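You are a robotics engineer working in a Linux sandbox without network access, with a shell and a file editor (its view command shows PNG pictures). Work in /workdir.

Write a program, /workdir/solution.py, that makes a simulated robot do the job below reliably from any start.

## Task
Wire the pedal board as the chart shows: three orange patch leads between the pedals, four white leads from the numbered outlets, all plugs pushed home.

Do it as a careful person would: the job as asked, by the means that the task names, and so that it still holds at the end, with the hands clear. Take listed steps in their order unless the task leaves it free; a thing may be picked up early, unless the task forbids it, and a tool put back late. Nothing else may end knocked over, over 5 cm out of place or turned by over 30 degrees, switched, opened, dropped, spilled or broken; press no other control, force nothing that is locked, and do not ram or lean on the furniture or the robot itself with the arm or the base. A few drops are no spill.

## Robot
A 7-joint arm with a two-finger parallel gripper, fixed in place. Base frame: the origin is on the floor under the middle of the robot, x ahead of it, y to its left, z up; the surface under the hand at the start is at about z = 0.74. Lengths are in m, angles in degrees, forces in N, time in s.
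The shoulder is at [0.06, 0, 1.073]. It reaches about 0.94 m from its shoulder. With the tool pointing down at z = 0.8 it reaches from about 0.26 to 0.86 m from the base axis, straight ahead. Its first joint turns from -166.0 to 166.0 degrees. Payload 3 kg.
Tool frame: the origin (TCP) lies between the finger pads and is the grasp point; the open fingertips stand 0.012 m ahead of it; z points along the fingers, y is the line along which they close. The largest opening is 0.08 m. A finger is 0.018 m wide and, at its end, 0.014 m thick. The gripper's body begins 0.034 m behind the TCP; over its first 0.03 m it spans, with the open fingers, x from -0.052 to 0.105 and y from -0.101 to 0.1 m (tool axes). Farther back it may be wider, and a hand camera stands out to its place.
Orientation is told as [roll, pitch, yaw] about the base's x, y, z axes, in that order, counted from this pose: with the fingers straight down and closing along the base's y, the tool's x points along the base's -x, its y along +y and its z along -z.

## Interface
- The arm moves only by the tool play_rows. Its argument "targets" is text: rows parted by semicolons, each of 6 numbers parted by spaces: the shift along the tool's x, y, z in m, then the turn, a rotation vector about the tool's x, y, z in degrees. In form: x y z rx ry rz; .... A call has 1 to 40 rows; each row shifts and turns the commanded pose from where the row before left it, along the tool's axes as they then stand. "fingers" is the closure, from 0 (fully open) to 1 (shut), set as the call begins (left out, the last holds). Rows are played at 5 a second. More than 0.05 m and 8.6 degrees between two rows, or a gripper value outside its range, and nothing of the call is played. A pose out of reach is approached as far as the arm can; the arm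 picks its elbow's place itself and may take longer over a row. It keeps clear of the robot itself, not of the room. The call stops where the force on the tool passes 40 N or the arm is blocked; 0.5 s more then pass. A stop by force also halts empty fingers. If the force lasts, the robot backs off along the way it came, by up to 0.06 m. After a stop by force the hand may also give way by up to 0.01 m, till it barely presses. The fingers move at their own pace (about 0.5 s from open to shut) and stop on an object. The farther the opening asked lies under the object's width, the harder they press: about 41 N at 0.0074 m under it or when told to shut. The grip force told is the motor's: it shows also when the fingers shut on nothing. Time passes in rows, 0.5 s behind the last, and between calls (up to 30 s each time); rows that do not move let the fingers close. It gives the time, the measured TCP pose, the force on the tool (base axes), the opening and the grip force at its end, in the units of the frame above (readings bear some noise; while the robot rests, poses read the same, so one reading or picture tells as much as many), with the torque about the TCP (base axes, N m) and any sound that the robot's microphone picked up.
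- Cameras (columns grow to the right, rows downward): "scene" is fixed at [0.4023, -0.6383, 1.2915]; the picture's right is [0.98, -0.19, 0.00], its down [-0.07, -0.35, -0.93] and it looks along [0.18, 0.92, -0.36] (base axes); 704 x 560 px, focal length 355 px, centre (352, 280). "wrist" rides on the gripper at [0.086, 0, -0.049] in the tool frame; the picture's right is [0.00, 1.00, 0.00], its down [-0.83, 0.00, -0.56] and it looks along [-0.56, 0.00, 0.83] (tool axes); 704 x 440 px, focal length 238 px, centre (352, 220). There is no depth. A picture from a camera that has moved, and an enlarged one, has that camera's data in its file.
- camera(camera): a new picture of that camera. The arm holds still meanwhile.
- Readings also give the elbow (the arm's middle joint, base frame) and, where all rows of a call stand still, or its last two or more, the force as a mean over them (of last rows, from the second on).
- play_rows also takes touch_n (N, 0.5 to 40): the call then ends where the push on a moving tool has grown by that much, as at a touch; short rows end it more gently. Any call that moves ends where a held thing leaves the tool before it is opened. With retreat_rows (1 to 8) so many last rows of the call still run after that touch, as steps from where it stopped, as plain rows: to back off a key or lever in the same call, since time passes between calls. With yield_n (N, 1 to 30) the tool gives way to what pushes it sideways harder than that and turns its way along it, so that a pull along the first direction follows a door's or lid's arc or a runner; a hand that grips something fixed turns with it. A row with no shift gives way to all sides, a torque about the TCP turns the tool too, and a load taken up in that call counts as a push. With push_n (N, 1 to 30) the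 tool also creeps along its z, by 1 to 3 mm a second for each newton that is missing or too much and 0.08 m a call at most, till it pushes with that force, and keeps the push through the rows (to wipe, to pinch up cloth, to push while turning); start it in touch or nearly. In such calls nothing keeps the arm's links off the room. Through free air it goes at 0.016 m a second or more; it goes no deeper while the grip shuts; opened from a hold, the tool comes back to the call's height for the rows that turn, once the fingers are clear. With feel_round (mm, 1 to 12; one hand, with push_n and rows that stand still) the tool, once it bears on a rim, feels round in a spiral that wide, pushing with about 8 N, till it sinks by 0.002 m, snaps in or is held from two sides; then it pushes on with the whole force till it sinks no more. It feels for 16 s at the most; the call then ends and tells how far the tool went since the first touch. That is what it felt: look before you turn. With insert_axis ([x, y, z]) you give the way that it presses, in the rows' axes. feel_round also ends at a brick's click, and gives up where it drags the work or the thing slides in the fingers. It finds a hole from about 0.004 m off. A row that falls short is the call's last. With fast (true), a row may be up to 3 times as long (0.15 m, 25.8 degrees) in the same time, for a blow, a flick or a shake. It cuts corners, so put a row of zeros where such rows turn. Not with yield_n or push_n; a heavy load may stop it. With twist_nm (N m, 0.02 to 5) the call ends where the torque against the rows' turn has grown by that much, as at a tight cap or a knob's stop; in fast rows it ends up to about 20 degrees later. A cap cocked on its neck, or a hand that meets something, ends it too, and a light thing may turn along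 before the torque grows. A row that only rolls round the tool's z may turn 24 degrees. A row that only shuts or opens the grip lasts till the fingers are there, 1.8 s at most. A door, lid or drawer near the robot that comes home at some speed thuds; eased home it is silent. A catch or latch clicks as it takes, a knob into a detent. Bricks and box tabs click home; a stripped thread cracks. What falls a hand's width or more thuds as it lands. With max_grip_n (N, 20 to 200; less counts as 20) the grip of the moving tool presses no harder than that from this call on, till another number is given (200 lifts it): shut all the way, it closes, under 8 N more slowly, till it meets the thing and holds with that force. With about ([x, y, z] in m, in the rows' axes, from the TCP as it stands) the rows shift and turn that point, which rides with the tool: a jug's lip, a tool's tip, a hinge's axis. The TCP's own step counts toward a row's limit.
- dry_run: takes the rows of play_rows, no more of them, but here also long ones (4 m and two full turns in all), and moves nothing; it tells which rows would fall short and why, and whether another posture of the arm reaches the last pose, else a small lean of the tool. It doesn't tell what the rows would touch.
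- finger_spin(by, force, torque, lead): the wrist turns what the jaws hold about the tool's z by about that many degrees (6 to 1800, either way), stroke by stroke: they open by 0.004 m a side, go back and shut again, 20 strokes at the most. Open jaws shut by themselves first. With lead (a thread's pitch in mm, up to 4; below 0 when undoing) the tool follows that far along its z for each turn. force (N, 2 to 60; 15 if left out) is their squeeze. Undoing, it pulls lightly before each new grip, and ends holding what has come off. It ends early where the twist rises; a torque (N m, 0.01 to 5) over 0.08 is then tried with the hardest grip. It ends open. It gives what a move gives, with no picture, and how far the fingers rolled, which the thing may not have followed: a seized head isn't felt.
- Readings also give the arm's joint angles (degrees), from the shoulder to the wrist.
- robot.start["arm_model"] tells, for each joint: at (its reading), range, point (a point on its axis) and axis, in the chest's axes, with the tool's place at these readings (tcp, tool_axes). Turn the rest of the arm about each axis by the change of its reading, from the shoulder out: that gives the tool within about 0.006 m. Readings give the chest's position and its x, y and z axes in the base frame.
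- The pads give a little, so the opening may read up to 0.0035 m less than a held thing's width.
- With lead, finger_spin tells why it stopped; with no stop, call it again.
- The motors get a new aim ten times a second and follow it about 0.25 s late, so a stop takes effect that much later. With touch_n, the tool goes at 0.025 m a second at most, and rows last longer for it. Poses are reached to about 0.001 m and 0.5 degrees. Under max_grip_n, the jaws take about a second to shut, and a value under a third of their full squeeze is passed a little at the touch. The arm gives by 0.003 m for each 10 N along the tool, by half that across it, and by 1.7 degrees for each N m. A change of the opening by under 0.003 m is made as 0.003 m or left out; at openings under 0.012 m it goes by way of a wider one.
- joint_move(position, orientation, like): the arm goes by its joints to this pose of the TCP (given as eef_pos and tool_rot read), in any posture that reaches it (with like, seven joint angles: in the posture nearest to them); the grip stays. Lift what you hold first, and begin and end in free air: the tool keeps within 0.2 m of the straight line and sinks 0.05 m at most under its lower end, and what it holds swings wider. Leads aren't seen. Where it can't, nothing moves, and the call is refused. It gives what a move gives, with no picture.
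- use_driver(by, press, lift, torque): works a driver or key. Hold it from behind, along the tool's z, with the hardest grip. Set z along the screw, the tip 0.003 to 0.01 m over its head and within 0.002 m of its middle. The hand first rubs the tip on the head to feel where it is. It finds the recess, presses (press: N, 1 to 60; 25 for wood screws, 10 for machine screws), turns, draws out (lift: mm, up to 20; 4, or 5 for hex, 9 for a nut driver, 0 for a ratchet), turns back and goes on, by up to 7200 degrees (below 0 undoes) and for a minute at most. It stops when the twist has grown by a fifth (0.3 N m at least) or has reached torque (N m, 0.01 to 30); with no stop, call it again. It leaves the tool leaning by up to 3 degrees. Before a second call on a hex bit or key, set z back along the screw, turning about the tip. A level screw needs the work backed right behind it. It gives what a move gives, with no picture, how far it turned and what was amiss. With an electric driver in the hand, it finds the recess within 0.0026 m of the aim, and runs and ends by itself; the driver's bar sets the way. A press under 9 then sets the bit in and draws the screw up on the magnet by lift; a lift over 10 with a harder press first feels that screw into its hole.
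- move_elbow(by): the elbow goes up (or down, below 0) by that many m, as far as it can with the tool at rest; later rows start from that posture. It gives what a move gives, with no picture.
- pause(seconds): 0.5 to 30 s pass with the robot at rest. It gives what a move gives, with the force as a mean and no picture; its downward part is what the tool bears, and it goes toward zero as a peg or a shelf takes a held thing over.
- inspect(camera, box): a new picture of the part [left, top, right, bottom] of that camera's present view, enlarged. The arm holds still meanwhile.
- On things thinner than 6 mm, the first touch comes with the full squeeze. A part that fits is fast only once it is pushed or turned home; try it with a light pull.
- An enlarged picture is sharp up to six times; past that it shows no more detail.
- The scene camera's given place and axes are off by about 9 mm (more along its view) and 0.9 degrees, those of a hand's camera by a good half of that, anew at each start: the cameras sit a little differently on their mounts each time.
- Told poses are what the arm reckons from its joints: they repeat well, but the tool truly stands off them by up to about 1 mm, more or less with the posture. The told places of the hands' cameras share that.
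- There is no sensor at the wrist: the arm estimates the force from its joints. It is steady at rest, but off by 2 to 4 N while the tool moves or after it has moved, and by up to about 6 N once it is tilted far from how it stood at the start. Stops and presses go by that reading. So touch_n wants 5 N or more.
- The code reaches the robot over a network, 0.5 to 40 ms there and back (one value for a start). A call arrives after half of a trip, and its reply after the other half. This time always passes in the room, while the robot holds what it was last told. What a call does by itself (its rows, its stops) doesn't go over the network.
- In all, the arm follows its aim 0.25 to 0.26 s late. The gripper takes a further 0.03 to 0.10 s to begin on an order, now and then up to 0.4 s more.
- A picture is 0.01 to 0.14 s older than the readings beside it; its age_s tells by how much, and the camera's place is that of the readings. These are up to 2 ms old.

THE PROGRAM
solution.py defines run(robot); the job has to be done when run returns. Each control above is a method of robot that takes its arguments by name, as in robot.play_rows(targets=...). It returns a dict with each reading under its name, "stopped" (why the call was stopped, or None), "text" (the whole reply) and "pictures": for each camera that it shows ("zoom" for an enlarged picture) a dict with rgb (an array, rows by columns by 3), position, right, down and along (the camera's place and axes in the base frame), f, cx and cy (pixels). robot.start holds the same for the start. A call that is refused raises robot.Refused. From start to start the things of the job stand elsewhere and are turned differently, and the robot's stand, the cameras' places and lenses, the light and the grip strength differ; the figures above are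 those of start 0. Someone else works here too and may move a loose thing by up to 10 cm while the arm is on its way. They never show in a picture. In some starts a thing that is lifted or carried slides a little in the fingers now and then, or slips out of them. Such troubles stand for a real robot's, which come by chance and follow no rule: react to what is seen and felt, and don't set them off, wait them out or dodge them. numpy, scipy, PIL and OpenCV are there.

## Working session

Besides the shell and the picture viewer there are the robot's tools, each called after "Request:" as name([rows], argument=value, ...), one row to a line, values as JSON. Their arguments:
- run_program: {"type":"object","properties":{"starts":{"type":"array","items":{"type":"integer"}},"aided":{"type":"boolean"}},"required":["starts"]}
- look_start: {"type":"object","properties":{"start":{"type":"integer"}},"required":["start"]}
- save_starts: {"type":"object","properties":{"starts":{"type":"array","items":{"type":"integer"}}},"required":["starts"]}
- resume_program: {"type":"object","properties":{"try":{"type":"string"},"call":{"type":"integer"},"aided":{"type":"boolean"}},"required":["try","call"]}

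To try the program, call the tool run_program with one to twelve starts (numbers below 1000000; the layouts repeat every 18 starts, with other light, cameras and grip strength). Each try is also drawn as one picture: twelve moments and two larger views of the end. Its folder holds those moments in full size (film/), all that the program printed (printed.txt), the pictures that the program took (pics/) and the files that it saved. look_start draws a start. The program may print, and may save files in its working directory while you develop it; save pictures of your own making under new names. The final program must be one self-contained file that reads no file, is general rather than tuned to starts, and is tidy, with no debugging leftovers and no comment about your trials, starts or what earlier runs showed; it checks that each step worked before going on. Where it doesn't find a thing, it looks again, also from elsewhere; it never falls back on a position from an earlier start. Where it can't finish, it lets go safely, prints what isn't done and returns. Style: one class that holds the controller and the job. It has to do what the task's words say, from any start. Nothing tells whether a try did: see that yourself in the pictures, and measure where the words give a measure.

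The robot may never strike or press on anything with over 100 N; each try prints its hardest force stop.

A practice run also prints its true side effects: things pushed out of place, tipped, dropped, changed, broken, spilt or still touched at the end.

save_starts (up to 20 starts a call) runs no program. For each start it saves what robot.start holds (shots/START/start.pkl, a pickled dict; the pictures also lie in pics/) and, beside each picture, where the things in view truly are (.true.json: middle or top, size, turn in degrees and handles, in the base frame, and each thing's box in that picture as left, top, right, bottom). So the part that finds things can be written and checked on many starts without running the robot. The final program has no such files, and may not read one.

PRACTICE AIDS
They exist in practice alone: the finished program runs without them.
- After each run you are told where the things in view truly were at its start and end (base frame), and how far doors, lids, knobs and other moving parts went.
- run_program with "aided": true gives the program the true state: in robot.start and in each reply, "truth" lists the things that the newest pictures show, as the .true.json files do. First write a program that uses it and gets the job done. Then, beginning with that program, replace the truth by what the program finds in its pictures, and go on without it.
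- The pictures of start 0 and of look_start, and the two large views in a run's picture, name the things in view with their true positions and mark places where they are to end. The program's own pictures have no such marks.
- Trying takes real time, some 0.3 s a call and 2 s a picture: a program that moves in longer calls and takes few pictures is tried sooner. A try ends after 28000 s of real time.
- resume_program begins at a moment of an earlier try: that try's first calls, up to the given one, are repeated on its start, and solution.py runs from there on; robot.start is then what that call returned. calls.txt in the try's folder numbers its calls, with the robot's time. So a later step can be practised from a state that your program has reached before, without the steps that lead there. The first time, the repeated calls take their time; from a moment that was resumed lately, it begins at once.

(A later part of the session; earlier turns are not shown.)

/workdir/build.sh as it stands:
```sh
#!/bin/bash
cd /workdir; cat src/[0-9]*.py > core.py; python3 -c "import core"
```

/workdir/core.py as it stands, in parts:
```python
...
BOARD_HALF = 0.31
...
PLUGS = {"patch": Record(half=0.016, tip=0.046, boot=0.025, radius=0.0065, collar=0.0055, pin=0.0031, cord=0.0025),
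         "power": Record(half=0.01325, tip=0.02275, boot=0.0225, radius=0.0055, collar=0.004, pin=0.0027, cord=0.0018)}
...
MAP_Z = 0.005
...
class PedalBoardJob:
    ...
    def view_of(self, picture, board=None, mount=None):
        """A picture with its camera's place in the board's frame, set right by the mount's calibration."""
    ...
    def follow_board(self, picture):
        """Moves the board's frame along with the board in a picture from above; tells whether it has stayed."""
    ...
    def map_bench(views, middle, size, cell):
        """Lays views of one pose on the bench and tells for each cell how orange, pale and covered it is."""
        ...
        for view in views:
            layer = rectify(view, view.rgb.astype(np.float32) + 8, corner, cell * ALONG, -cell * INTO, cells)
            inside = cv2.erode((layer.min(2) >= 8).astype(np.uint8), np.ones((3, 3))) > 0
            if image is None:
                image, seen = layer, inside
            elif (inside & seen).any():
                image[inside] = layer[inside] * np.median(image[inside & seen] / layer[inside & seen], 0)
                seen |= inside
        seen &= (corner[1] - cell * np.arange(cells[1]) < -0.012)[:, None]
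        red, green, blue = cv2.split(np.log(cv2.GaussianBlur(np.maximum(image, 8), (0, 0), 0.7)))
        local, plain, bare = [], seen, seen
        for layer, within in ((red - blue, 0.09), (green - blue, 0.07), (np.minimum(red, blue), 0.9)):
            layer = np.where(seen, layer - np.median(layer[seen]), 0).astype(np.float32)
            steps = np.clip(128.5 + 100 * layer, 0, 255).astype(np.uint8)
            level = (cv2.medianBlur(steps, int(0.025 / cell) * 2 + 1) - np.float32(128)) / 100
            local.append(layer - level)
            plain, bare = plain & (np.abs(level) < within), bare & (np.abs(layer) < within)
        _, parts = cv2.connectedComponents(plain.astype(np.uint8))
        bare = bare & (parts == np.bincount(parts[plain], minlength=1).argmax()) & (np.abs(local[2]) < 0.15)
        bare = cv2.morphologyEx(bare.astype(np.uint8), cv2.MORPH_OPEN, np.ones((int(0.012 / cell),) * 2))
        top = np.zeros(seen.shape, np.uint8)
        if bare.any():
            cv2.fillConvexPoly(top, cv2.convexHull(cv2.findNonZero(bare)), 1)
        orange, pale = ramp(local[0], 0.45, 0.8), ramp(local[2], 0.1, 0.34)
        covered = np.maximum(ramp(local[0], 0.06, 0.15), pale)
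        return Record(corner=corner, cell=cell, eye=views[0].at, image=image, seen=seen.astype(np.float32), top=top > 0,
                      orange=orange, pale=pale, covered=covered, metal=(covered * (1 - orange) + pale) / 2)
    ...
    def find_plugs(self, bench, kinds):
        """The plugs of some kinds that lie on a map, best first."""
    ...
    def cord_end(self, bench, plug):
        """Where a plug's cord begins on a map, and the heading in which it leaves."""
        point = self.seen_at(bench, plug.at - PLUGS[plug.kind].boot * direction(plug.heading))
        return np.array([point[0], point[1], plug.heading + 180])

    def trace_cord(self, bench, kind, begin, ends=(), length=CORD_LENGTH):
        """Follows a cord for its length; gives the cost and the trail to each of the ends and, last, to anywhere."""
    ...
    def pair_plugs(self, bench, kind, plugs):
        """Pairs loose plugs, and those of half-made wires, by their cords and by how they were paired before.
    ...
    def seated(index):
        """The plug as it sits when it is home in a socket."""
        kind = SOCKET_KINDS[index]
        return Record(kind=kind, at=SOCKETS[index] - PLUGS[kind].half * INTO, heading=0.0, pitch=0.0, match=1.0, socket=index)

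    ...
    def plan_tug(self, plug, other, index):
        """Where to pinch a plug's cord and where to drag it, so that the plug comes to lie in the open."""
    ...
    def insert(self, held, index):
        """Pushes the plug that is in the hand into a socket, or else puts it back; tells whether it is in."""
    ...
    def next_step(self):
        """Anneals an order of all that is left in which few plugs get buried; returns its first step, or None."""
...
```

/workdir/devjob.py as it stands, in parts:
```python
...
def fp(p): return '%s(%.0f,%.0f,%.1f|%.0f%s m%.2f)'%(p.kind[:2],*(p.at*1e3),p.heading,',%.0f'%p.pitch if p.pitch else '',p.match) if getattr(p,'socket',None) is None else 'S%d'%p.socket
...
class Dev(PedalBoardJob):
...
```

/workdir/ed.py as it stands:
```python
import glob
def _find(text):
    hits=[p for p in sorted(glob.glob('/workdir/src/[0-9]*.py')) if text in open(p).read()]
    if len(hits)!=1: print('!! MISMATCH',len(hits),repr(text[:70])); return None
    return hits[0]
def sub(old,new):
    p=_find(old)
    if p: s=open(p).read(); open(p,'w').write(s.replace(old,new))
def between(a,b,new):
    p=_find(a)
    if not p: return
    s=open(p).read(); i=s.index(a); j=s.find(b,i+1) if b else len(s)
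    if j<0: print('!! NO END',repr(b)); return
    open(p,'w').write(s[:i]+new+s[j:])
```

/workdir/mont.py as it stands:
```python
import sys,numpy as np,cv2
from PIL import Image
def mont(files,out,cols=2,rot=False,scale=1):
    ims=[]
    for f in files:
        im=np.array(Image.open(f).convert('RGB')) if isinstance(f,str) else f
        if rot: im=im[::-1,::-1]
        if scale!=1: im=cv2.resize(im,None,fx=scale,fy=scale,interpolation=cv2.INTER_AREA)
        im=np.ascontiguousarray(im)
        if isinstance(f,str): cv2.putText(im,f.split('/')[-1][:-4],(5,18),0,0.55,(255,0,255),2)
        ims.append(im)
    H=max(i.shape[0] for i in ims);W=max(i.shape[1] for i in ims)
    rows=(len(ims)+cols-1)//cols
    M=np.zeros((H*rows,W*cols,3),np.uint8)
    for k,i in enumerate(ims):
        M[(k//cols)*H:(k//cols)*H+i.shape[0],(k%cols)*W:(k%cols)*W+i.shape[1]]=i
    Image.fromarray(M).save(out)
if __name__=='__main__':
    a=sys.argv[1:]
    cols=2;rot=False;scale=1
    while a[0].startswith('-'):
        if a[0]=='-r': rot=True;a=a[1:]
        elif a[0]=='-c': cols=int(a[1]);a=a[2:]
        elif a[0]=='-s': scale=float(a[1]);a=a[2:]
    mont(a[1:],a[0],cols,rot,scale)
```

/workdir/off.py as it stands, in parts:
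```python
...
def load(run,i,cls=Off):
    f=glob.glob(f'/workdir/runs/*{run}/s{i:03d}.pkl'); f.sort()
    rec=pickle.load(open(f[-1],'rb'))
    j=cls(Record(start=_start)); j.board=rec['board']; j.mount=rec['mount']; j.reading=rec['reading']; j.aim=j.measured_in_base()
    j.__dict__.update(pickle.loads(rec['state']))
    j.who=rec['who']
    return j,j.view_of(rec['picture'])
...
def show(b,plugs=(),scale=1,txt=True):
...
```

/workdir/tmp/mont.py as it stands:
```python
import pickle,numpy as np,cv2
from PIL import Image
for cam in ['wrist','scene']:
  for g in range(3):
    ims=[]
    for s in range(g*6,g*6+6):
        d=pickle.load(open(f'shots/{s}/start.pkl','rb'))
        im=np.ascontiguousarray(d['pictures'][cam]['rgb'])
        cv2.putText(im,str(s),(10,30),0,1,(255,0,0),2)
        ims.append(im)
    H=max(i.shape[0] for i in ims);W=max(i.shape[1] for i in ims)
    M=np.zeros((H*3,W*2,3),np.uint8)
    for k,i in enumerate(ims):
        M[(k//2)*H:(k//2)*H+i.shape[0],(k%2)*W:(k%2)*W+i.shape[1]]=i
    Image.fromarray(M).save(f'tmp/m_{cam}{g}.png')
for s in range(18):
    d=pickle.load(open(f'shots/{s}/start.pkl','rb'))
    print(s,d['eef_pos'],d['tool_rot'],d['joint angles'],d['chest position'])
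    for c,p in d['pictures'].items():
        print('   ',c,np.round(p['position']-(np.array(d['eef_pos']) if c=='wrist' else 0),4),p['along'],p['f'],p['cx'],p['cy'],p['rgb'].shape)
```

View /workdir/runs/013_start77/film.png

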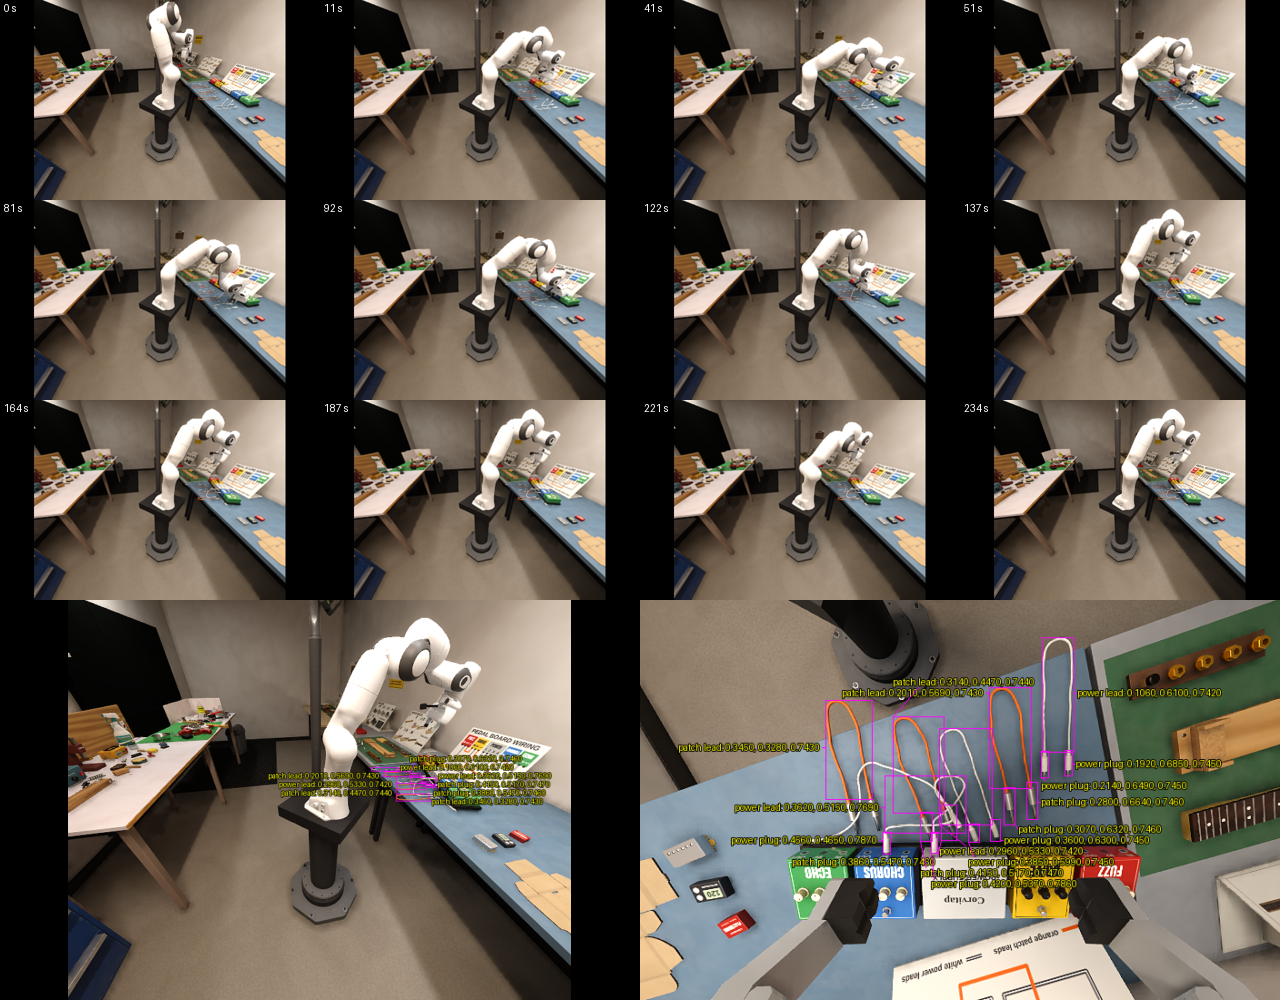

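```bash
cd /workdir && ls runs/013_start77 runs/013_start77/pics | head -30; ls runs/013_start77/pics | wc -l; cut -c1-150 runs/013_start77/calls.txt | sed -n '18,100p'
```

```text
runs/013_start77:
calls.txt
film
film.png
pics
printed.txt
solution.py

runs/013_start77/pics:
000_scene.json
000_scene.png
000_wrist.json
000_wrist.png
002_wrist.json
002_wrist.png
005_wrist.json
005_wrist.png
008_zoom.json
008_zoom.png
012_zoom.json
012_zoom.png
015_zoom.json
015_zoom.png
019_zoom.json
019_zoom.png
021_zoom.json
021_zoom.png
024_zoom.json
024_zoom.png
026_wrist.json
282
18 21.6 s inspect
19 23.0 s play_rows
20 23.1 s inspect
21 25.6 s play_rows
22 25.6 s camera
23 25.7 s inspect
24 25.7 s inspect
25 40.8 s play_rows
26 40.8 s inspect
27 42.7 s play_rows
28 42.7 s inspect
29 44.3 s play_rows
30 45.8 s play_rows
31 46.8 s play_rows
32 48.1 s play_rows
33 49.6 s play_rows
34 49.6 s inspect
35 51.3 s play_rows
36 51.3 s inspect
37 52.9 s play_rows
38 53.9 s play_rows
39 54.6 s play_rows
40 55.4 s play_rows
41 56.7 s play_rows
42 57.8 s play_rows
43 59.8 s play_rows
44 59.8 s camera
45 59.9 s inspect
46 59.9 s inspect
47 75.8 s play_rows
48 75.8 s inspect
49 78.0 s play_rows
50 78.0 s inspect
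51 79.9 s play_rows
52 81.4 s play_rows
53 82.3 s play_rows
54 83.6 s play_rows
55 85.2 s play_rows
56 85.2 s inspect
57 86.8 s play_rows
58 86.8 s inspect
59 88.5 s play_rows
60 89.5 s play_rows
61 90.2 s play_rows
62 90.9 s play_rows
63 91.9 s play_rows
64 92.8 s play_rows
65 94.7 s play_rows
66 94.8 s camera
67 94.8 s inspect
68 94.9 s inspect
69 109.3 s play_rows
70 109.3 s inspect
71 110.8 s play_rows
72 110.8 s inspect
73 112.7 s play_rows
74 114.2 s play_rows
75 115.1 s play_rows
76 117.5 s play_rows
77 118.2 s play_rows
78 119.2 s play_rows
79 120.7 s play_rows
80 122.0 s play_rows
81 122.1 s inspect
82 124.1 s play_rows
83 124.1 s inspect
84 125.6 s play_rows
85 126.6 s play_rows
86 127.3 s play_rows
87 128.1 s play_rows
88 128.8 s play_rows
89 129.5 s play_rows
90 130.4 s play_rows
91 131.4 s play_rows
92 131.4 s inspect
93 132.9 s play_rows
94 134.8 s play_rows
95 134.8 s camera
96 136.9 s play_rows
97 136.9 s camera
98 138.3 s play_rows
99 138.3 s camera
100 138.3 s inspect
```

```bash
cd /workdir && ls runs/013_start77/pics | grep png | tr '\n' ' ' | cut -c1-900; python3 - <<'E'
import cv2,glob,numpy as np
from mont import mont
from PIL import Image
fs=sorted(glob.glob('runs/013_start77/pics/*.png'))
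fs=[f for f in fs if 20<int(f.split('/')[-1][:3])<135]
print(len(fs))
ims=[]
for f in fs[2:32]:
    im=np.array(Image.open(f).convert('RGB')); im=cv2.resize(im,(280,175),interpolation=cv2.INTER_AREA); cv2.putText(im,f.split('/')[-1][:-4],(3,170),0,0.45,(255,255,0),1); ims.append(im)
mont(ims,'tmp/a.png',5)
E
```

```text
000_scene.png 000_wrist.png 002_wrist.png 005_wrist.png 008_zoom.png 012_zoom.png 015_zoom.png 019_zoom.png 021_zoom.png 024_zoom.png 026_wrist.png 027_zoom.png 028_zoom.png 031_zoom.png 033_zoom.png 040_zoom.png 043_zoom.png 052_wrist.png 053_zoom.png 054_zoom.png 057_zoom.png 059_zoom.png 066_zoom.png 069_zoom.png 078_wrist.png 079_zoom.png 080_zoom.png 083_zoom.png 085_zoom.png 096_zoom.png 098_zoom.png 108_zoom.png 111_wrist.png 114_wrist.png 116_wrist.png 117_zoom.png 118_zoom.png 120_wrist.png 122_wrist.png 123_zoom.png 124_zoom.png 127_wrist.png 128_zoom.png 129_zoom.png 131_wrist.png 133_wrist.png 134_zoom.png 135_zoom.png 137_wrist.png 139_wrist.png 140_zoom.png 141_zoom.png 144_wrist.png 145_zoom.png 146_zoom.png 148_wrist.png 150_wrist.png 151_zoom.png 152_zoom.png 154_wrist.png 156_wrist.png 157_zoom.png 158_zoom.png 161_wrist.png 162_zoom.png 163_zoom.png 165_wrist.png 167_w
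39
```

View /workdir/tmp/a.png

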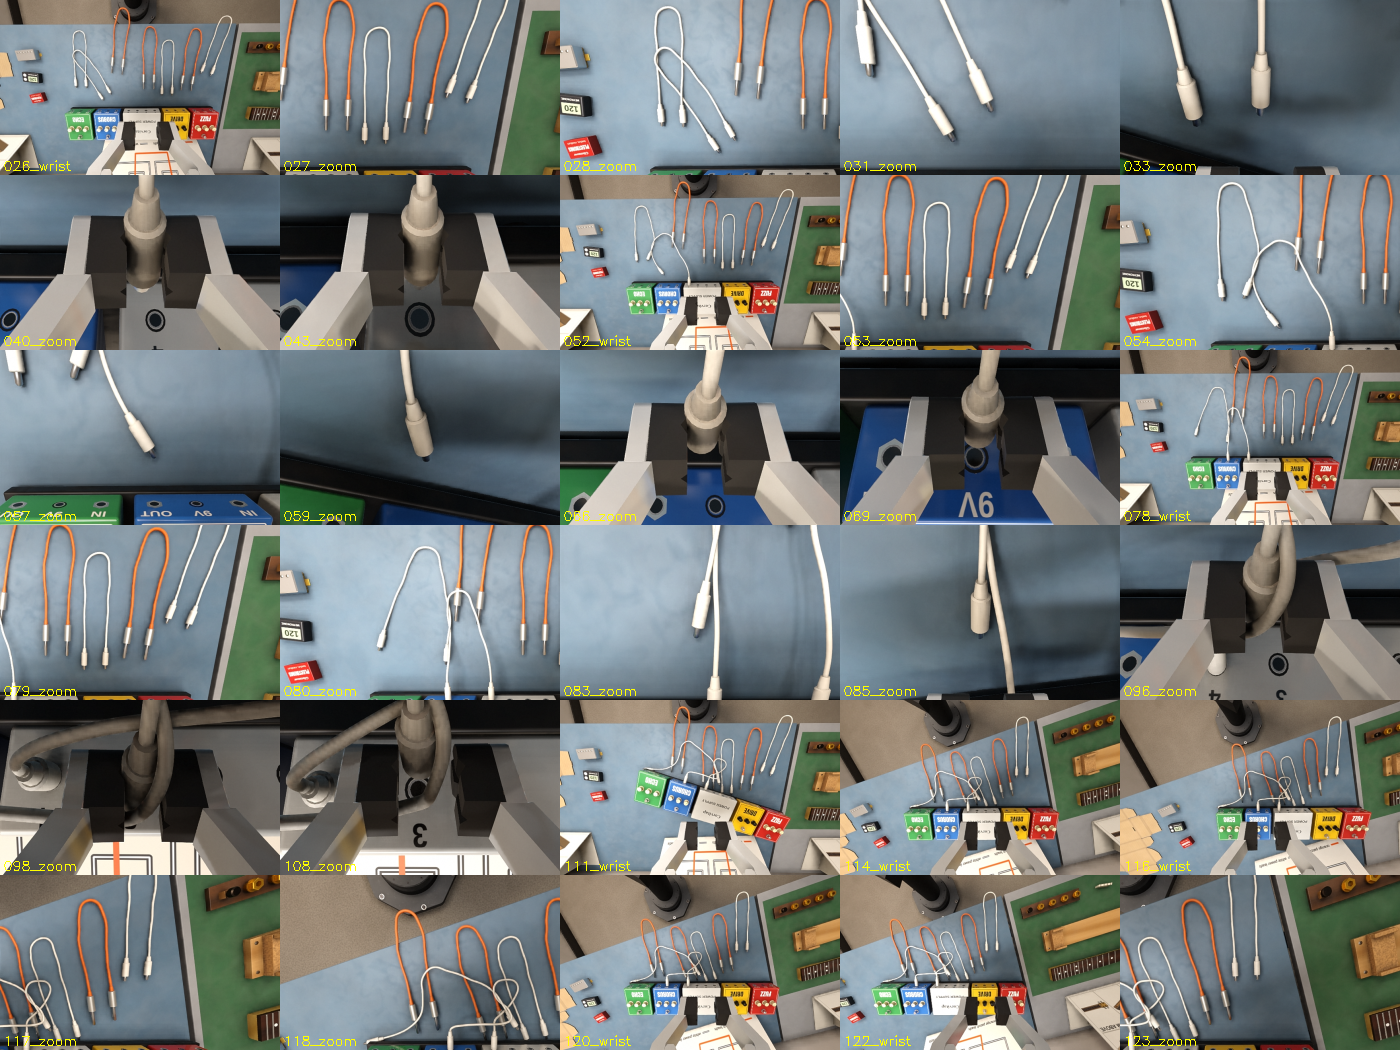

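```bash
cd /workdir && cp solution.py tmp/fallback_v4.py && cat > solution.py <<'E'
import sys; sys.path.insert(0,'/workdir')
from devjob import *
core.MAX_SETBACKS=3
def run(robot):
    Dev(robot).run()
E
```

```text
(no output)
```

Request:
run_program(starts=[77])

```text
start 77: the program ran to its end; ended at 144 s after 99 calls; force stops 0; side effects: pb board tipped; pb power5 lead is still touched; picture: runs/014_start77/film.png
truly, at the start (base frame, m): power lead middle [0.106, 0.61, 0.742]; power plug middle [0.192, 0.685, 0.745], turned 120.0 degrees; power plug middle [0.214, 0.649, 0.745], turned 120.0 degrees; patch lead middle [0.201, 0.569, 0.743]; patch plug middle [0.28, 0.664, 0.746], turned 130.0 degrees; patch plug middle [0.307, 0.632, 0.746], turned 130.0 degrees; power lead middle [0.298, 0.534, 0.742]; power plug middle [0.36, 0.63, 0.745], turned 136.0 degrees; power plug middle [0.39, 0.601, 0.745], turned 136.0 degrees; patch lead middle [0.313, 0.447, 0.743]; patch plug middle [0.386, 0.547, 0.746], turned 134.0 degrees; patch plug middle [0.415, 0.517, 0.746], turned 134.0 degrees; power lead middle [0.538, 0.33, 0.744]; power plug middle [0.545, 0.441, 0.745], turned 161.0 degrees; power plug middle [0.589, 0.435, 0.745], turned 164.0 degrees; patch lead middle [0.345, 0.328, 0.743]
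truly, at the end (base frame, m): power lead middle [0.106, 0.61, 0.742]; power plug middle [0.192, 0.685, 0.745], turned 120.0 degrees; power plug middle [0.214, 0.649, 0.745], turned 120.0 degrees; patch lead middle [0.201, 0.569, 0.743]; patch plug middle [0.28, 0.664, 0.746], turned 130.0 degrees; patch plug middle [0.307, 0.632, 0.746], turned 130.0 degrees; power lead middle [0.298, 0.534, 0.742]; power plug middle [0.36, 0.63, 0.745], turned 136.0 degrees; power plug middle [0.39, 0.601, 0.745], turned 136.0 degrees; patch lead middle [0.313, 0.447, 0.743]; patch plug middle [0.386, 0.547, 0.746], turned 134.0 degrees; patch plug middle [0.415, 0.517, 0.746], turned 134.0 degrees; power lead middle [0.39, 0.544, 0.987]; power plug middle [0.395, 0.556, 0.874], turned 155.0 degrees; power plug middle [0.408, 0.542, 0.883], turned 129.0 degrees; patch lead middle [0.345, 0.328, 0.743]
Not done: the pedal board was lost from view.
Not wired: FUZZ OUT to DRIVE IN
Not wired: DRIVE OUT to CHORUS IN
Not wired: CHORUS OUT to ECHO IN
Not wired: FUZZ 9V to outlet 2
Not wired: DRIVE 9V to outlet 1
Not wired: outlet 3 to ECHO 9V
2 1
```

```bash
cd /workdir && awk '/RESULT 11/{f=1} f' runs/014_start77/log.txt | cut -c1-230 | head -70; grep -E '^(OVER|STEP)' runs/014_start77/log.txt | cut -c1-420
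```

```text
RESULT 11 True t 97 real 372
    [look_over] t99 n7 at [  -0.8 -108.8  322.4] err [-0.8 -0.2  0. ] 0.6 F [-1. -1. -0.] gap 15.6 q4 74 r3
    shot 22 look_over
    shot 23 look_over
    shot 24 look_over
OVER s22 pa(71,-184,6.5|-9 m0.78)-pa(114,-189,6.5|-10 m0.79):7 pa(-52,-122,6.5|-0 m0.86)-pa(-9,-123,6.5|-1 m0.86):7 pa(-210,-114,6.5|-4 m0.91)-pa(-168,-117,6.5|-4 m0.93):7 po(142,-78,5.5|-16 m0.84)-po(270,-107,5.5|-24 m0.83):14 po
STEP take po(142,-78,5.5|-16 m0.84) -> 8 cost 1.6 s25 cpu 6.2
    [look_close] t113 n7 at [142.4 -12.8 134.3] err [ 0.4 -0.1  0.1] 0.2 F [-1.  2.  1.] gap 15.6 q4 67 r16
    shot 25 look_close
  close po(142,-79,5.5|-11 m0.91)
  plan cost 7.3 lean 0 skew 0 slide 41 open 13 back 28
    [take] t114 n3 at [141.2 -80.6  77.3] err [-0.2 -0.  -0. ] 0.2 F [-1. -0.  0.] gap 12.6 q4 104 r2
    shot 26 take
  lying po(141,-79,6.5|-11,-9 m0.57)
  plan cost 7.1 lean 0 skew 0 slide 41 open 13 back 28
    [land] t116 n2 at [ 133.3 -120.9   38.4] err [0.1 0.8 0.2] 0.2 F [-1.  1. -0.] gap 12.6 q4 112 r2
    [land] t118 n1 at [ 133.4 -121.2   14. ] err [ 0.1  0.6 -0.2] 0.2 F [-1.  2.  2.] gap 12.6 q4 111 {'touch_n': 9} r6
    [take] t118 n1 at [ 133.4 -121.7   14.1] err [ 0.1  0.  -0.1] 0.2 F [-0.  2.  1.] gap 18.6 q4 112 r2
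    [take] t120 n1 at [141.1 -80.9  13.6] err [ 0.2  0.1 -0.6] 0.1 F [-3. -2.  2.] gap 18.6 q4 101 {'touch_n': 12} r10
    [take] t121 n1 at [141.1 -80.7  12.4] err [ 0.2  0.2 -0.2] 0.2 F [-3. -1.  2.] gap 18.6 q4 101 {'touch_n': 9} r2
    [grip] t122 n1 at [141.1 -80.7  12.5] err [ 0.2  0.2 -0.1] 0.2 F [-3. -1.  2.] gap 9.9 q4 101 r4
    [draw_out] t124 n5 at [ 135.4 -108.6   74.3] err [-0.4 -0.3 -0.7] 0.1 F [-1.  1. -2.] gap 9.9 q4 111 r9
  take held(-1.7,0.0,5.8 lean 8.6 m0.00) gap 9.9
    [line_up] t125 n4 at [  30.3 -112.7   74.1] err [ 1.3  0.5 -0.9] 0.5 F [ 3.  4. -1.] gap 9.9 q4 111 r10
    shot 27 sight
  sight held(-2.2,0.8,7.8 lean 15.1 m0.35) [-0.1, 0.1, 0.0]
    [line_up] t126 n2 at [  10.2 -126.3   74.3] err [ 5.2  2.  -0.7] 0.1 F [14. 10. -4.] gap 9.9 q4 113 r12
    shot 28 sight
  sight held(-2.8,0.7,6.7 lean 8.4 m0.37) None
  lined None
    [put_down] t128 n5 at [ 134.7 -108.2   74.8] err [-1.3 -0.2 -0.2] 0.3 F [-3.  1. -1.] gap 9.9 q4 111 r22
    [land] t129 n2 at [ 135.6 -107.8   62.6] err [-0.4  0.2  0.6] 0.3 F [-1. -0.  1.] gap 9.9 q4 110 r9
    [land] t132 n1 at [ 135.3 -107.8   15.3] err [-0.7  0.2  0.9] 0.4 F [-1.  2.  2.] gap 9.9 q4 108 {'touch_n': 9} r26
    [let_go] t132 n1 at [ 135.7 -107.8   14.3] err [-0.2  0.2 -0.1] 0.4 F [-1.  1.  2.] gap 19.8 q4 108 r7
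    [rise] t134 n3 at [ 135.9 -107.5  100.3] err [-0.1  0.5  0.3] 0.3 F [-1.  1.  1.] gap 19.8 q4 111 r11
RESULT 8 False t 134 real 550
    [look_over] t135 n7 at [  -1.2 -109.4  318.5] err [-1.2 -0.8 -3.9] 0.6 F [-0.  0. -9.] gap 19.5 q4 74 r19
    shot 29 look_over
BOARD moved None [0. 0. 0. 0.]
    [look_over] t137 n2 at [  -0.8 -109.   319. ] err [-0.8 -0.4 -3.4] 0.5 F [ -0.   0. -11.] gap 19.5 q4 74 r12
    shot 30 look_over
BOARD moved None [0. 0. 0. 0.]
    [look_over] t138 n2 at [  -0.8 -109.   318.9] err [-0.8 -0.4 -3.5] 0.5 F [ -0.   0. -11.] gap 19.5 q4 74 r14
    shot 31 look_over
BOARD moved None [0. 0. 0. 0.]
    [look_over] t140 n2 at [  -0.8 -109.   318.7] err [-0.8 -0.4 -3.7] 0.5 F [ -0.  -0. -12.] gap 19.5 q4 74 r12
    shot 32 look_over
BOARD moved None [0. 0. 0. 0.]
OVER s30 pa(71,-184,6.5|-9 m0.78)-pa(114,-189,6.5|-10 m0.79):7 pa(-52,-122,6.5|-0 m0.86)-pa(-9,-123,6.5|-1 m0.86):7 pa(-210,-114,6.5|-4 m0.91)-pa(-168,-117,6.5|-4 m0.93):7 po(142,-78,5.5|-16 m0.84)-po(270,-107,5.5|-24 m0.83):14 po
    [let_go] t142 n1 at [  -0.4 -109.6  314.8] err [-0.4 -1.  -7.6] 1.0 F [ -2.  -0. -12.] gap 24.3 q4 75 r18
    [rise] t143 n2 at [  -1.3 -108.3  342.5] err [-1.3  0.3  0.1] 0.4 F [-1.  1.  1.] gap 24.6 q4 71 heard: pop, pop r8
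    [withdraw] t144 n2 at [   0.2 -108.7  321.9] err [ 0.2 -0.1 -0.5] 0.2 F [-2.  0. -0.] gap 80.1 q4 74 r7
DONE 2 1 {('take', 8): 1}
OVER s8 pa(72,-183,6.5|-9 m0.81)-pa(113,-190,6.5|-9 m0.80):7 pa(-51,-122,6.5|-0 m0.85)-pa(-9,-123,6.5|-1 m0.85):7 pa(-210,-114,6.5|-4 m0.92)-pa(-168,-117,6.5|-4 m0.92):7 po(229,-105,5.5|-4 m0.93)-po(272,-107,5.5|-5 m0.89):10 po(-286,-151,5.5|-13 m0.93)-po(-246,-161,5.5|-13 m0.95):7 po(138,-75,5.5|24 m0.97)-po(173,-48,5.5|27 m0.99):10 po(-128,-71,5.5|1 m1.00)-po(-86,-70,5.5|1 m0.95):8 
STEP take po(138,-75,5.5|24 m0.97) -> 9 cost 0.0 s11 cpu 9.7
OVER s15 pa(72,-183,6.5|-9 m0.82)-pa(113,-190,6.5|-9 m0.80):7 pa(-51,-122,6.5|-0 m0.85)-pa(-9,-123,6.5|-1 m0.86):7 pa(-210,-114,6.5|-4 m0.91)-pa(-168,-117,6.5|-4 m0.93):7 po(220,-110,5.5|-28 m0.90)-po(272,-107,5.5|-6 m0.90):9 po(-286,-151,5.5|-13 m0.92)-po(-246,-161,5.5|-13 m0.92):7 po(-128,-71,5.5|0 m1.00)-po(-86,-70,5.5|1 m0.99):7 S9-po(175,-45,5.5|31 m0.98):10 
STEP take po(175,-45,5.5|31 m0.98) -> 11 cost 1.6 s18 cpu 7.8
OVER s22 pa(71,-184,6.5|-9 m0.78)-pa(114,-189,6.5|-10 m0.79):7 pa(-52,-122,6.5|-0 m0.86)-pa(-9,-123,6.5|-1 m0.86):7 pa(-210,-114,6.5|-4 m0.91)-pa(-168,-117,6.5|-4 m0.93):7 po(142,-78,5.5|-16 m0.84)-po(270,-107,5.5|-24 m0.83):14 po(-287,-150,5.5|-13 m0.94)-po(-246,-161,5.5|-13 m0.90):7 po(-128,-70,5.5|2 m1.00)-po(-86,-70,5.5|0 m0.98):8 
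STEP take po(142,-78,5.5|-16 m0.84) -> 8 cost 1.6 s25 cpu 6.2
OVER s30 pa(71,-184,6.5|-9 m0.78)-pa(114,-189,6.5|-10 m0.79):7 pa(-52,-122,6.5|-0 m0.86)-pa(-9,-123,6.5|-1 m0.86):7 pa(-210,-114,6.5|-4 m0.91)-pa(-168,-117,6.5|-4 m0.93):7 po(142,-78,5.5|-16 m0.84)-po(270,-107,5.5|-24 m0.83):14 po(-287,-150,5.5|-13 m0.94)-po(-246,-161,5.5|-13 m0.90):7 po(-128,-70,5.5|2 m1.00)-po(-86,-70,5.5|0 m0.98):8 FAILED
```

```bash
cd /workdir && python3 - <<'E'
from off import *
ims=[]
for k in (25,26,27,28):
    j,v=load('014_start77',k); ims.append(cv2.resize(v.rgb,(464,290),interpolation=cv2.INTER_AREA))
j,v=load('014_start77',29); ims.append(cv2.resize(v.rgb[220:420,192:512],(464,290),interpolation=cv2.INTER_CUBIC))
f=sorted(glob.glob('runs/014_start77/film/*'));print(f[-4:])
im=np.array(Image.open('runs/014_start77/film.png').convert('RGB'))[600:,640:]; ims.append(cv2.resize(im,(464,290),interpolation=cv2.INTER_AREA))
mont(ims,'tmp/a.png',3)
E
```

```text
['runs/014_start77/film/08_113s.png', 'runs/014_start77/film/09_128s.png', 'runs/014_start77/film/10_135s.png', 'runs/014_start77/film/11_144s.png']
```

View /workdir/tmp/a.png

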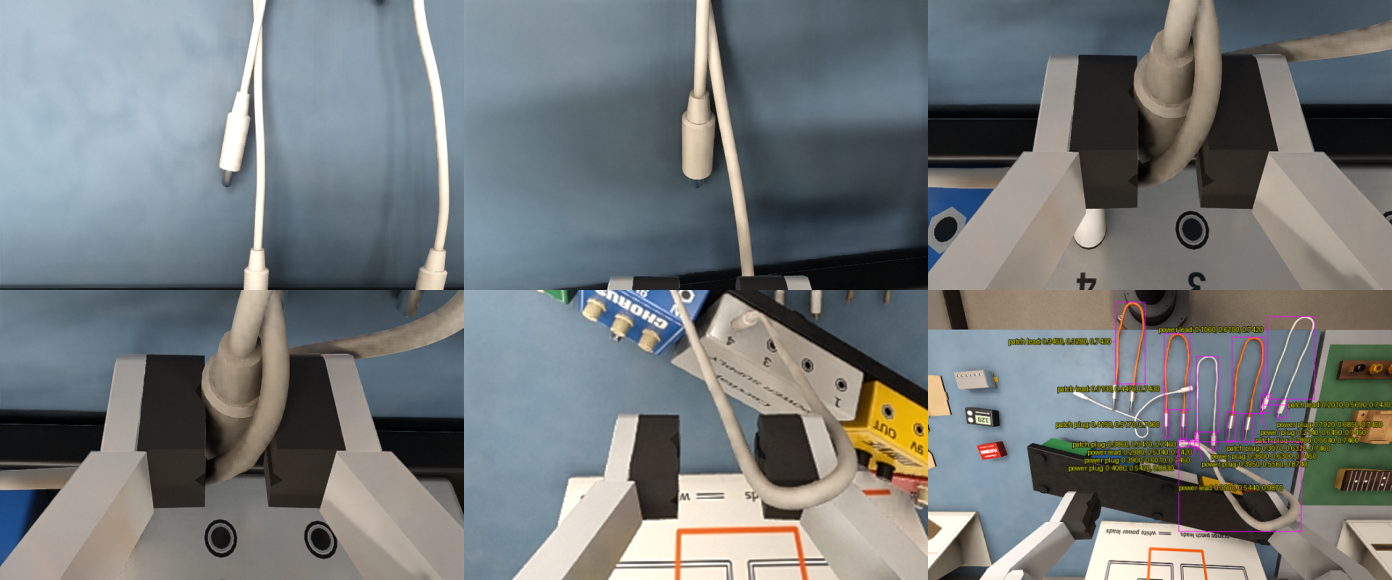

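```bash
cd /workdir && cat > tmp/t.py <<'E'
import sys,re,json; sys.path.insert(0,'/workdir')
from off import *
def pic(run,name):
    d=json.load(open(f'runs/{run}/pics/{name}.json')); d={k:(np.array(v) if isinstance(v,list) else v) for k,v in d.items()}
    d['rgb']=np.array(Image.open(f'runs/{run}/pics/{name}.png').convert('RGB')); return d
j,v=load('014_start77',29)
print(list(pic('013_start77','111_wrist')))
for n in ('111_wrist','114_wrist'): print(j.follow_board(pic('013_start77',n)),j.board)
V=[j.view_of(pic('013_start77',n)) for n in ('116_wrist','117_zoom','118_zoom')]
j.bench=j.map_bench(V,(0,-0.21),(0.92,0.46),0.001); P=j.find_plugs(j.bench,list(PLUGS)); print([fp(p) for p in P])
j.leads=[l for k in PLUGS for l in j.pair_plugs(j.bench,k,P)]
print(' '.join('%s-%s:%.0f'%(fp(l.ends[0]),fp(l.ends[1]),l.trace) for l in j.leads))
st=j.next_step(); print(st.what,fp(st.plug),st.index,st.cost, j.plan_tug(st.plug,st.other,st.index))
im=show(j.bench,P); im[~j.bench.top]//=2
mont([im],'tmp/a.png',1)
E
python3 tmp/t.py
```

```text
['position', 'right', 'down', 'along', 'f', 'cx', 'cy', 'age_s', 'rgb']
False [  0.41   0.59   0.74 297.1 ]
True [  0.41   0.59   0.74 297.1 ]
[]
Traceback (most recent call last):
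  File "/workdir/tmp/t.py", line 13, in <module>
    st=j.next_step(); print(st.what,fp(st.plug),st.index,st.cost, j.plan_tug(st.plug,st.other,st.index))
                            ^^^^^^^
AttributeError: 'NoneType' object has no attribute 'what'
```

```bash
cd /workdir && sed -i '/^st=j.next_step/d' tmp/t.py && sed -i 's/^mont(\[im\].*/b=j.bench; mont([cv2.resize(x,None,fx=.75,fy=.75) for x in (im,(np.dstack([b.orange,b.pale,b.covered*0.6+0.3*b.top])*255).astype(np.uint8))],"tmp\/a.png",2)/' tmp/t.py && python3 tmp/t.py
```

```text
['position', 'right', 'down', 'along', 'f', 'cx', 'cy', 'age_s', 'rgb']
False [  0.41   0.59   0.74 297.1 ]
True [  0.41   0.59   0.74 297.1 ]
[]
```

View /workdir/tmp/a.png

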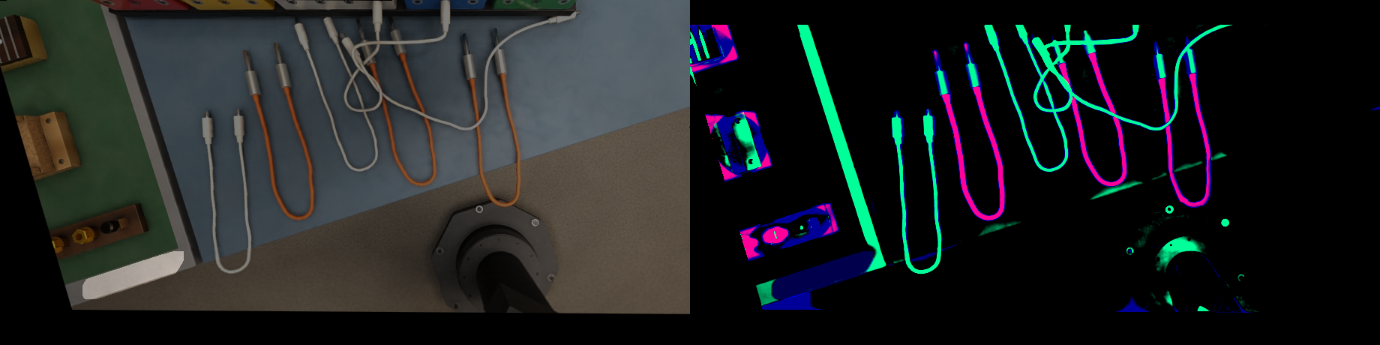

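```bash
cd /workdir && python3 - <<'E'
from ed import *
sub('''        seen &= (corner[1] - cell * np.arange(cells[1]) < -0.012)[:, None]
''','''        x, y = corner[0] + cell * np.arange(cells[0]), corner[1] - cell * np.arange(cells[1])[:, None]
        seen &= y < -0.012
        inner = seen & (np.abs(x) < BOARD_HALF - 0.02) & (y > -0.23)
        inner = inner if inner.sum() > 0.1 * seen.sum() else seen
''')
sub("np.median(layer[seen])","np.median(layer[inner])")
sub("np.bincount(parts[plain], minlength=1)","np.bincount(parts[plain & inner], minlength=1)")
E
./build.sh; python3 tmp/t.py | cut -c1-400; cat > tmp/arch.py <<'E'
import sys,re,json; sys.path.insert(0,'/workdir')
from off import *
def bench(run,n):
    V=[load(run,i)[1] for i in (n,n+1,n+2)]; j=load(run,n)[0]; return j,j.map_bench(V,(0,-0.21),(0.92,0.46),0.001)
for run,a,b in (('011_start73',71,76),('011_start74',107,111),('011_start74',111,116),('011_start74',124,129)):
    j,A=bench(run,a); _,B=bench(run,b)
    if abs(A.eye[0]-B.eye[0])<0.05: continue
    for i in sorted(j.filled):
        p=j.seated(i); T=[j.trace_cord(M,p.kind,j.cord_end(M,p),length=0.17)[0].trail for M in (A,B)]
        dense=lambda t: np.column_stack([np.interp(np.arange(0,len(t)-1,.1),np.arange(len(t)),t[:,k]) for k in (0,1)])
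        tb=dense(T[1]); out=[]
        for k in range(0,31,3):
            if k>=len(T[0]): break
            q=np.r_[T[0][k,:2],MAP_Z]; hs=np.arange(-0.005,0.07,0.001)
            P=q+(A.eye-q)*((hs-MAP_Z)/(A.eye[2]-MAP_Z))[:,None]
            S=B.eye+(P-B.eye)*((B.eye[2]-MAP_Z)/(B.eye[2]-hs))[:,None]
            d=np.linalg.norm(S[:,None,:2]-tb,axis=2).min(1); out.append('%3.0f'%(hs[d.argmin()]*1e3) if d.min()<0.001 else '  .')
        print(run[9:],a,p.kind,'%2d'%i,' '.join(out))
E
python3 tmp/arch.py | sort -k3,3 -k4,4n | head -50
```

```text
['position', 'right', 'down', 'along', 'f', 'cx', 'cy', 'age_s', 'rgb']
False [  0.41   0.59   0.74 297.1 ]
True [  0.41   0.59   0.74 297.1 ]
['po(-59,-26,5.5|20 m1.00)', 'po(-185,-149,5.5|5 m0.99)', 'po(-143,-147,5.5|5 m0.98)', 'po(6,-41,5.5|29 m0.93)', 'pa(-83,-80,6.5|14 m0.90)', 'pa(-124,-90,6.5|14 m0.88)', 'pa(166,-69,6.5|9 m0.79)', 'po(-17,-24,5.5|22 m0.77)', 'pa(31,-49,6.5|18 m0.73)', 'pa(45,-97,6.5|18 m0.69)', 'pa(207,-61,6.5|8 m0.69)', 'pa(70,-35,6.5|18 m0.69)', 'po(111,-36,5.5|-90 m0.48)', 'po(44,-102,5.5|-148 m0.47)', 'pa(103,
pa(31,-49,6.5|18 m0.73)-pa(70,-35,6.5|18 m0.69):11 pa(166,-69,6.5|9 m0.79)-pa(207,-61,6.5|8 m0.69):8 pa(-124,-90,6.5|14 m0.88)-pa(-83,-80,6.5|14 m0.90):7 po(6,-41,5.5|29 m0.93)-po(269,-5,5.5|-68 m0.00):6 po(-185,-149,5.5|5 m0.99)-po(-143,-147,5.5|5 m0.98):7 po(-59,-26,5.5|20 m1.00)-po(-17,-24,5.5|22 m0.77):7
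73 71 patch  3  38  38  38  38  38  38  40  42  40  40  47
73 71 patch  5  38  38  38  40  44  44  38  37  34  31  28
74 107 patch  5  48  47  41  36  33  29  24  19  22  17  14
74 111 patch  5   .  33  37  40  40  36  31  26  21  21  21
74 124 patch  5   .  39  38  36  32  29  25  20  16  15  11
74 107 patch 10  43  43  43  38  34  28  24  24  25  21  21
74 111 patch 10  49  49  43  41  41  39  34  29  25  23  18
74 124 patch 10  40  40  40  36  34  32  34  31  27  20  12
73 71 patch 12   .  43  43  38  30  26  26  26  23  13   3
74 107 patch 12  39  39  40  40  38  33  35  25  20  17  16
74 111 patch 12   .  42  42  34  32  35  32  27  25  21  18
74 124 patch 12  40  40  40  38  36  34  32  28  24  17   9
73 71 patch 13  38  38  38  38  38  37  31  29  22  11  12
74 124 patch 13   .  39  36  34  30  27  25  23  20  17  12
73 71 power  1  43  39  38  37  36  35  32  27  30  27  29
74 107 power  1  37  39  40  36  32  29  29  27  23  18  14
74 111 power  1  43  43  38  40  44  36  28  22  22  18  15
74 124 power  1  41  40  37  34  34  32  30  27  24  21  18
73 71 power  4  43  39  36  27  19  13  10   5   5  -5   .
74 107 power  4  38  38  38  34  30  26  17  13  13  13  13
74 111 power  4  42  42  42  37  29  25  25  25  21  16  12
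74 124 power  4   .  37  37  36  31  26  22  20  17  15  12
73 71 power  6  49  42  34  32  30  24  15  10  14  25  35
74 107 power  6  38  38  38  38  38  31  25  20  16  11  10
74 111 power  6  54  47  41  37  33  30  26  22  19  19  15
74 124 power  6   .  42  39  37  35  31  25  22  18  14   9
73 71 power  7  39  42  45  41  41  41  41  41  41  37  31
74 107 power  7  40  40  42  39  33  30  25  25  23  19  10
74 111 power  7   .  41  39  37  36  32  32  27  22  16  16
74 124 power  7  38  38  40  38  33  30  25  19  15  13  11
74 107 power  8  49  42  33  26  36  41  38  38  43  43  39
74 111 power  8  38  41  45  43  42  38  35  27  22  27  34
74 124 power  8  40  39  39  37  33  32  32  33  35  33  29
74 107 power  9   .  38  38  35  31  31  23  15  10   9   8
74 111 power  9   .  48  41  33  25  18  18  18  15  10   8
74 124 power  9  48  41  36  32  28  24  20  17  12   8   4
74 107 power 11  43  43  43  43  39  36  32  27  22  17  17
74 111 power 11   .  41  41  39  35  31  31  31  27  24  19
74 124 power 11   .  41  37  33  30  27  25  22  20  16  12
73 71 power 14   .  42  42  42  39  35  29  21  18  14  11
74 107 power 14   .  39  40  33  23  30  41  36  32  19   6
74 111 power 14   .  49  48  48  39  30  25  28  30  23  15
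74 124 power 14  40  41  40  36  35  32  26  20  18  17   9
```

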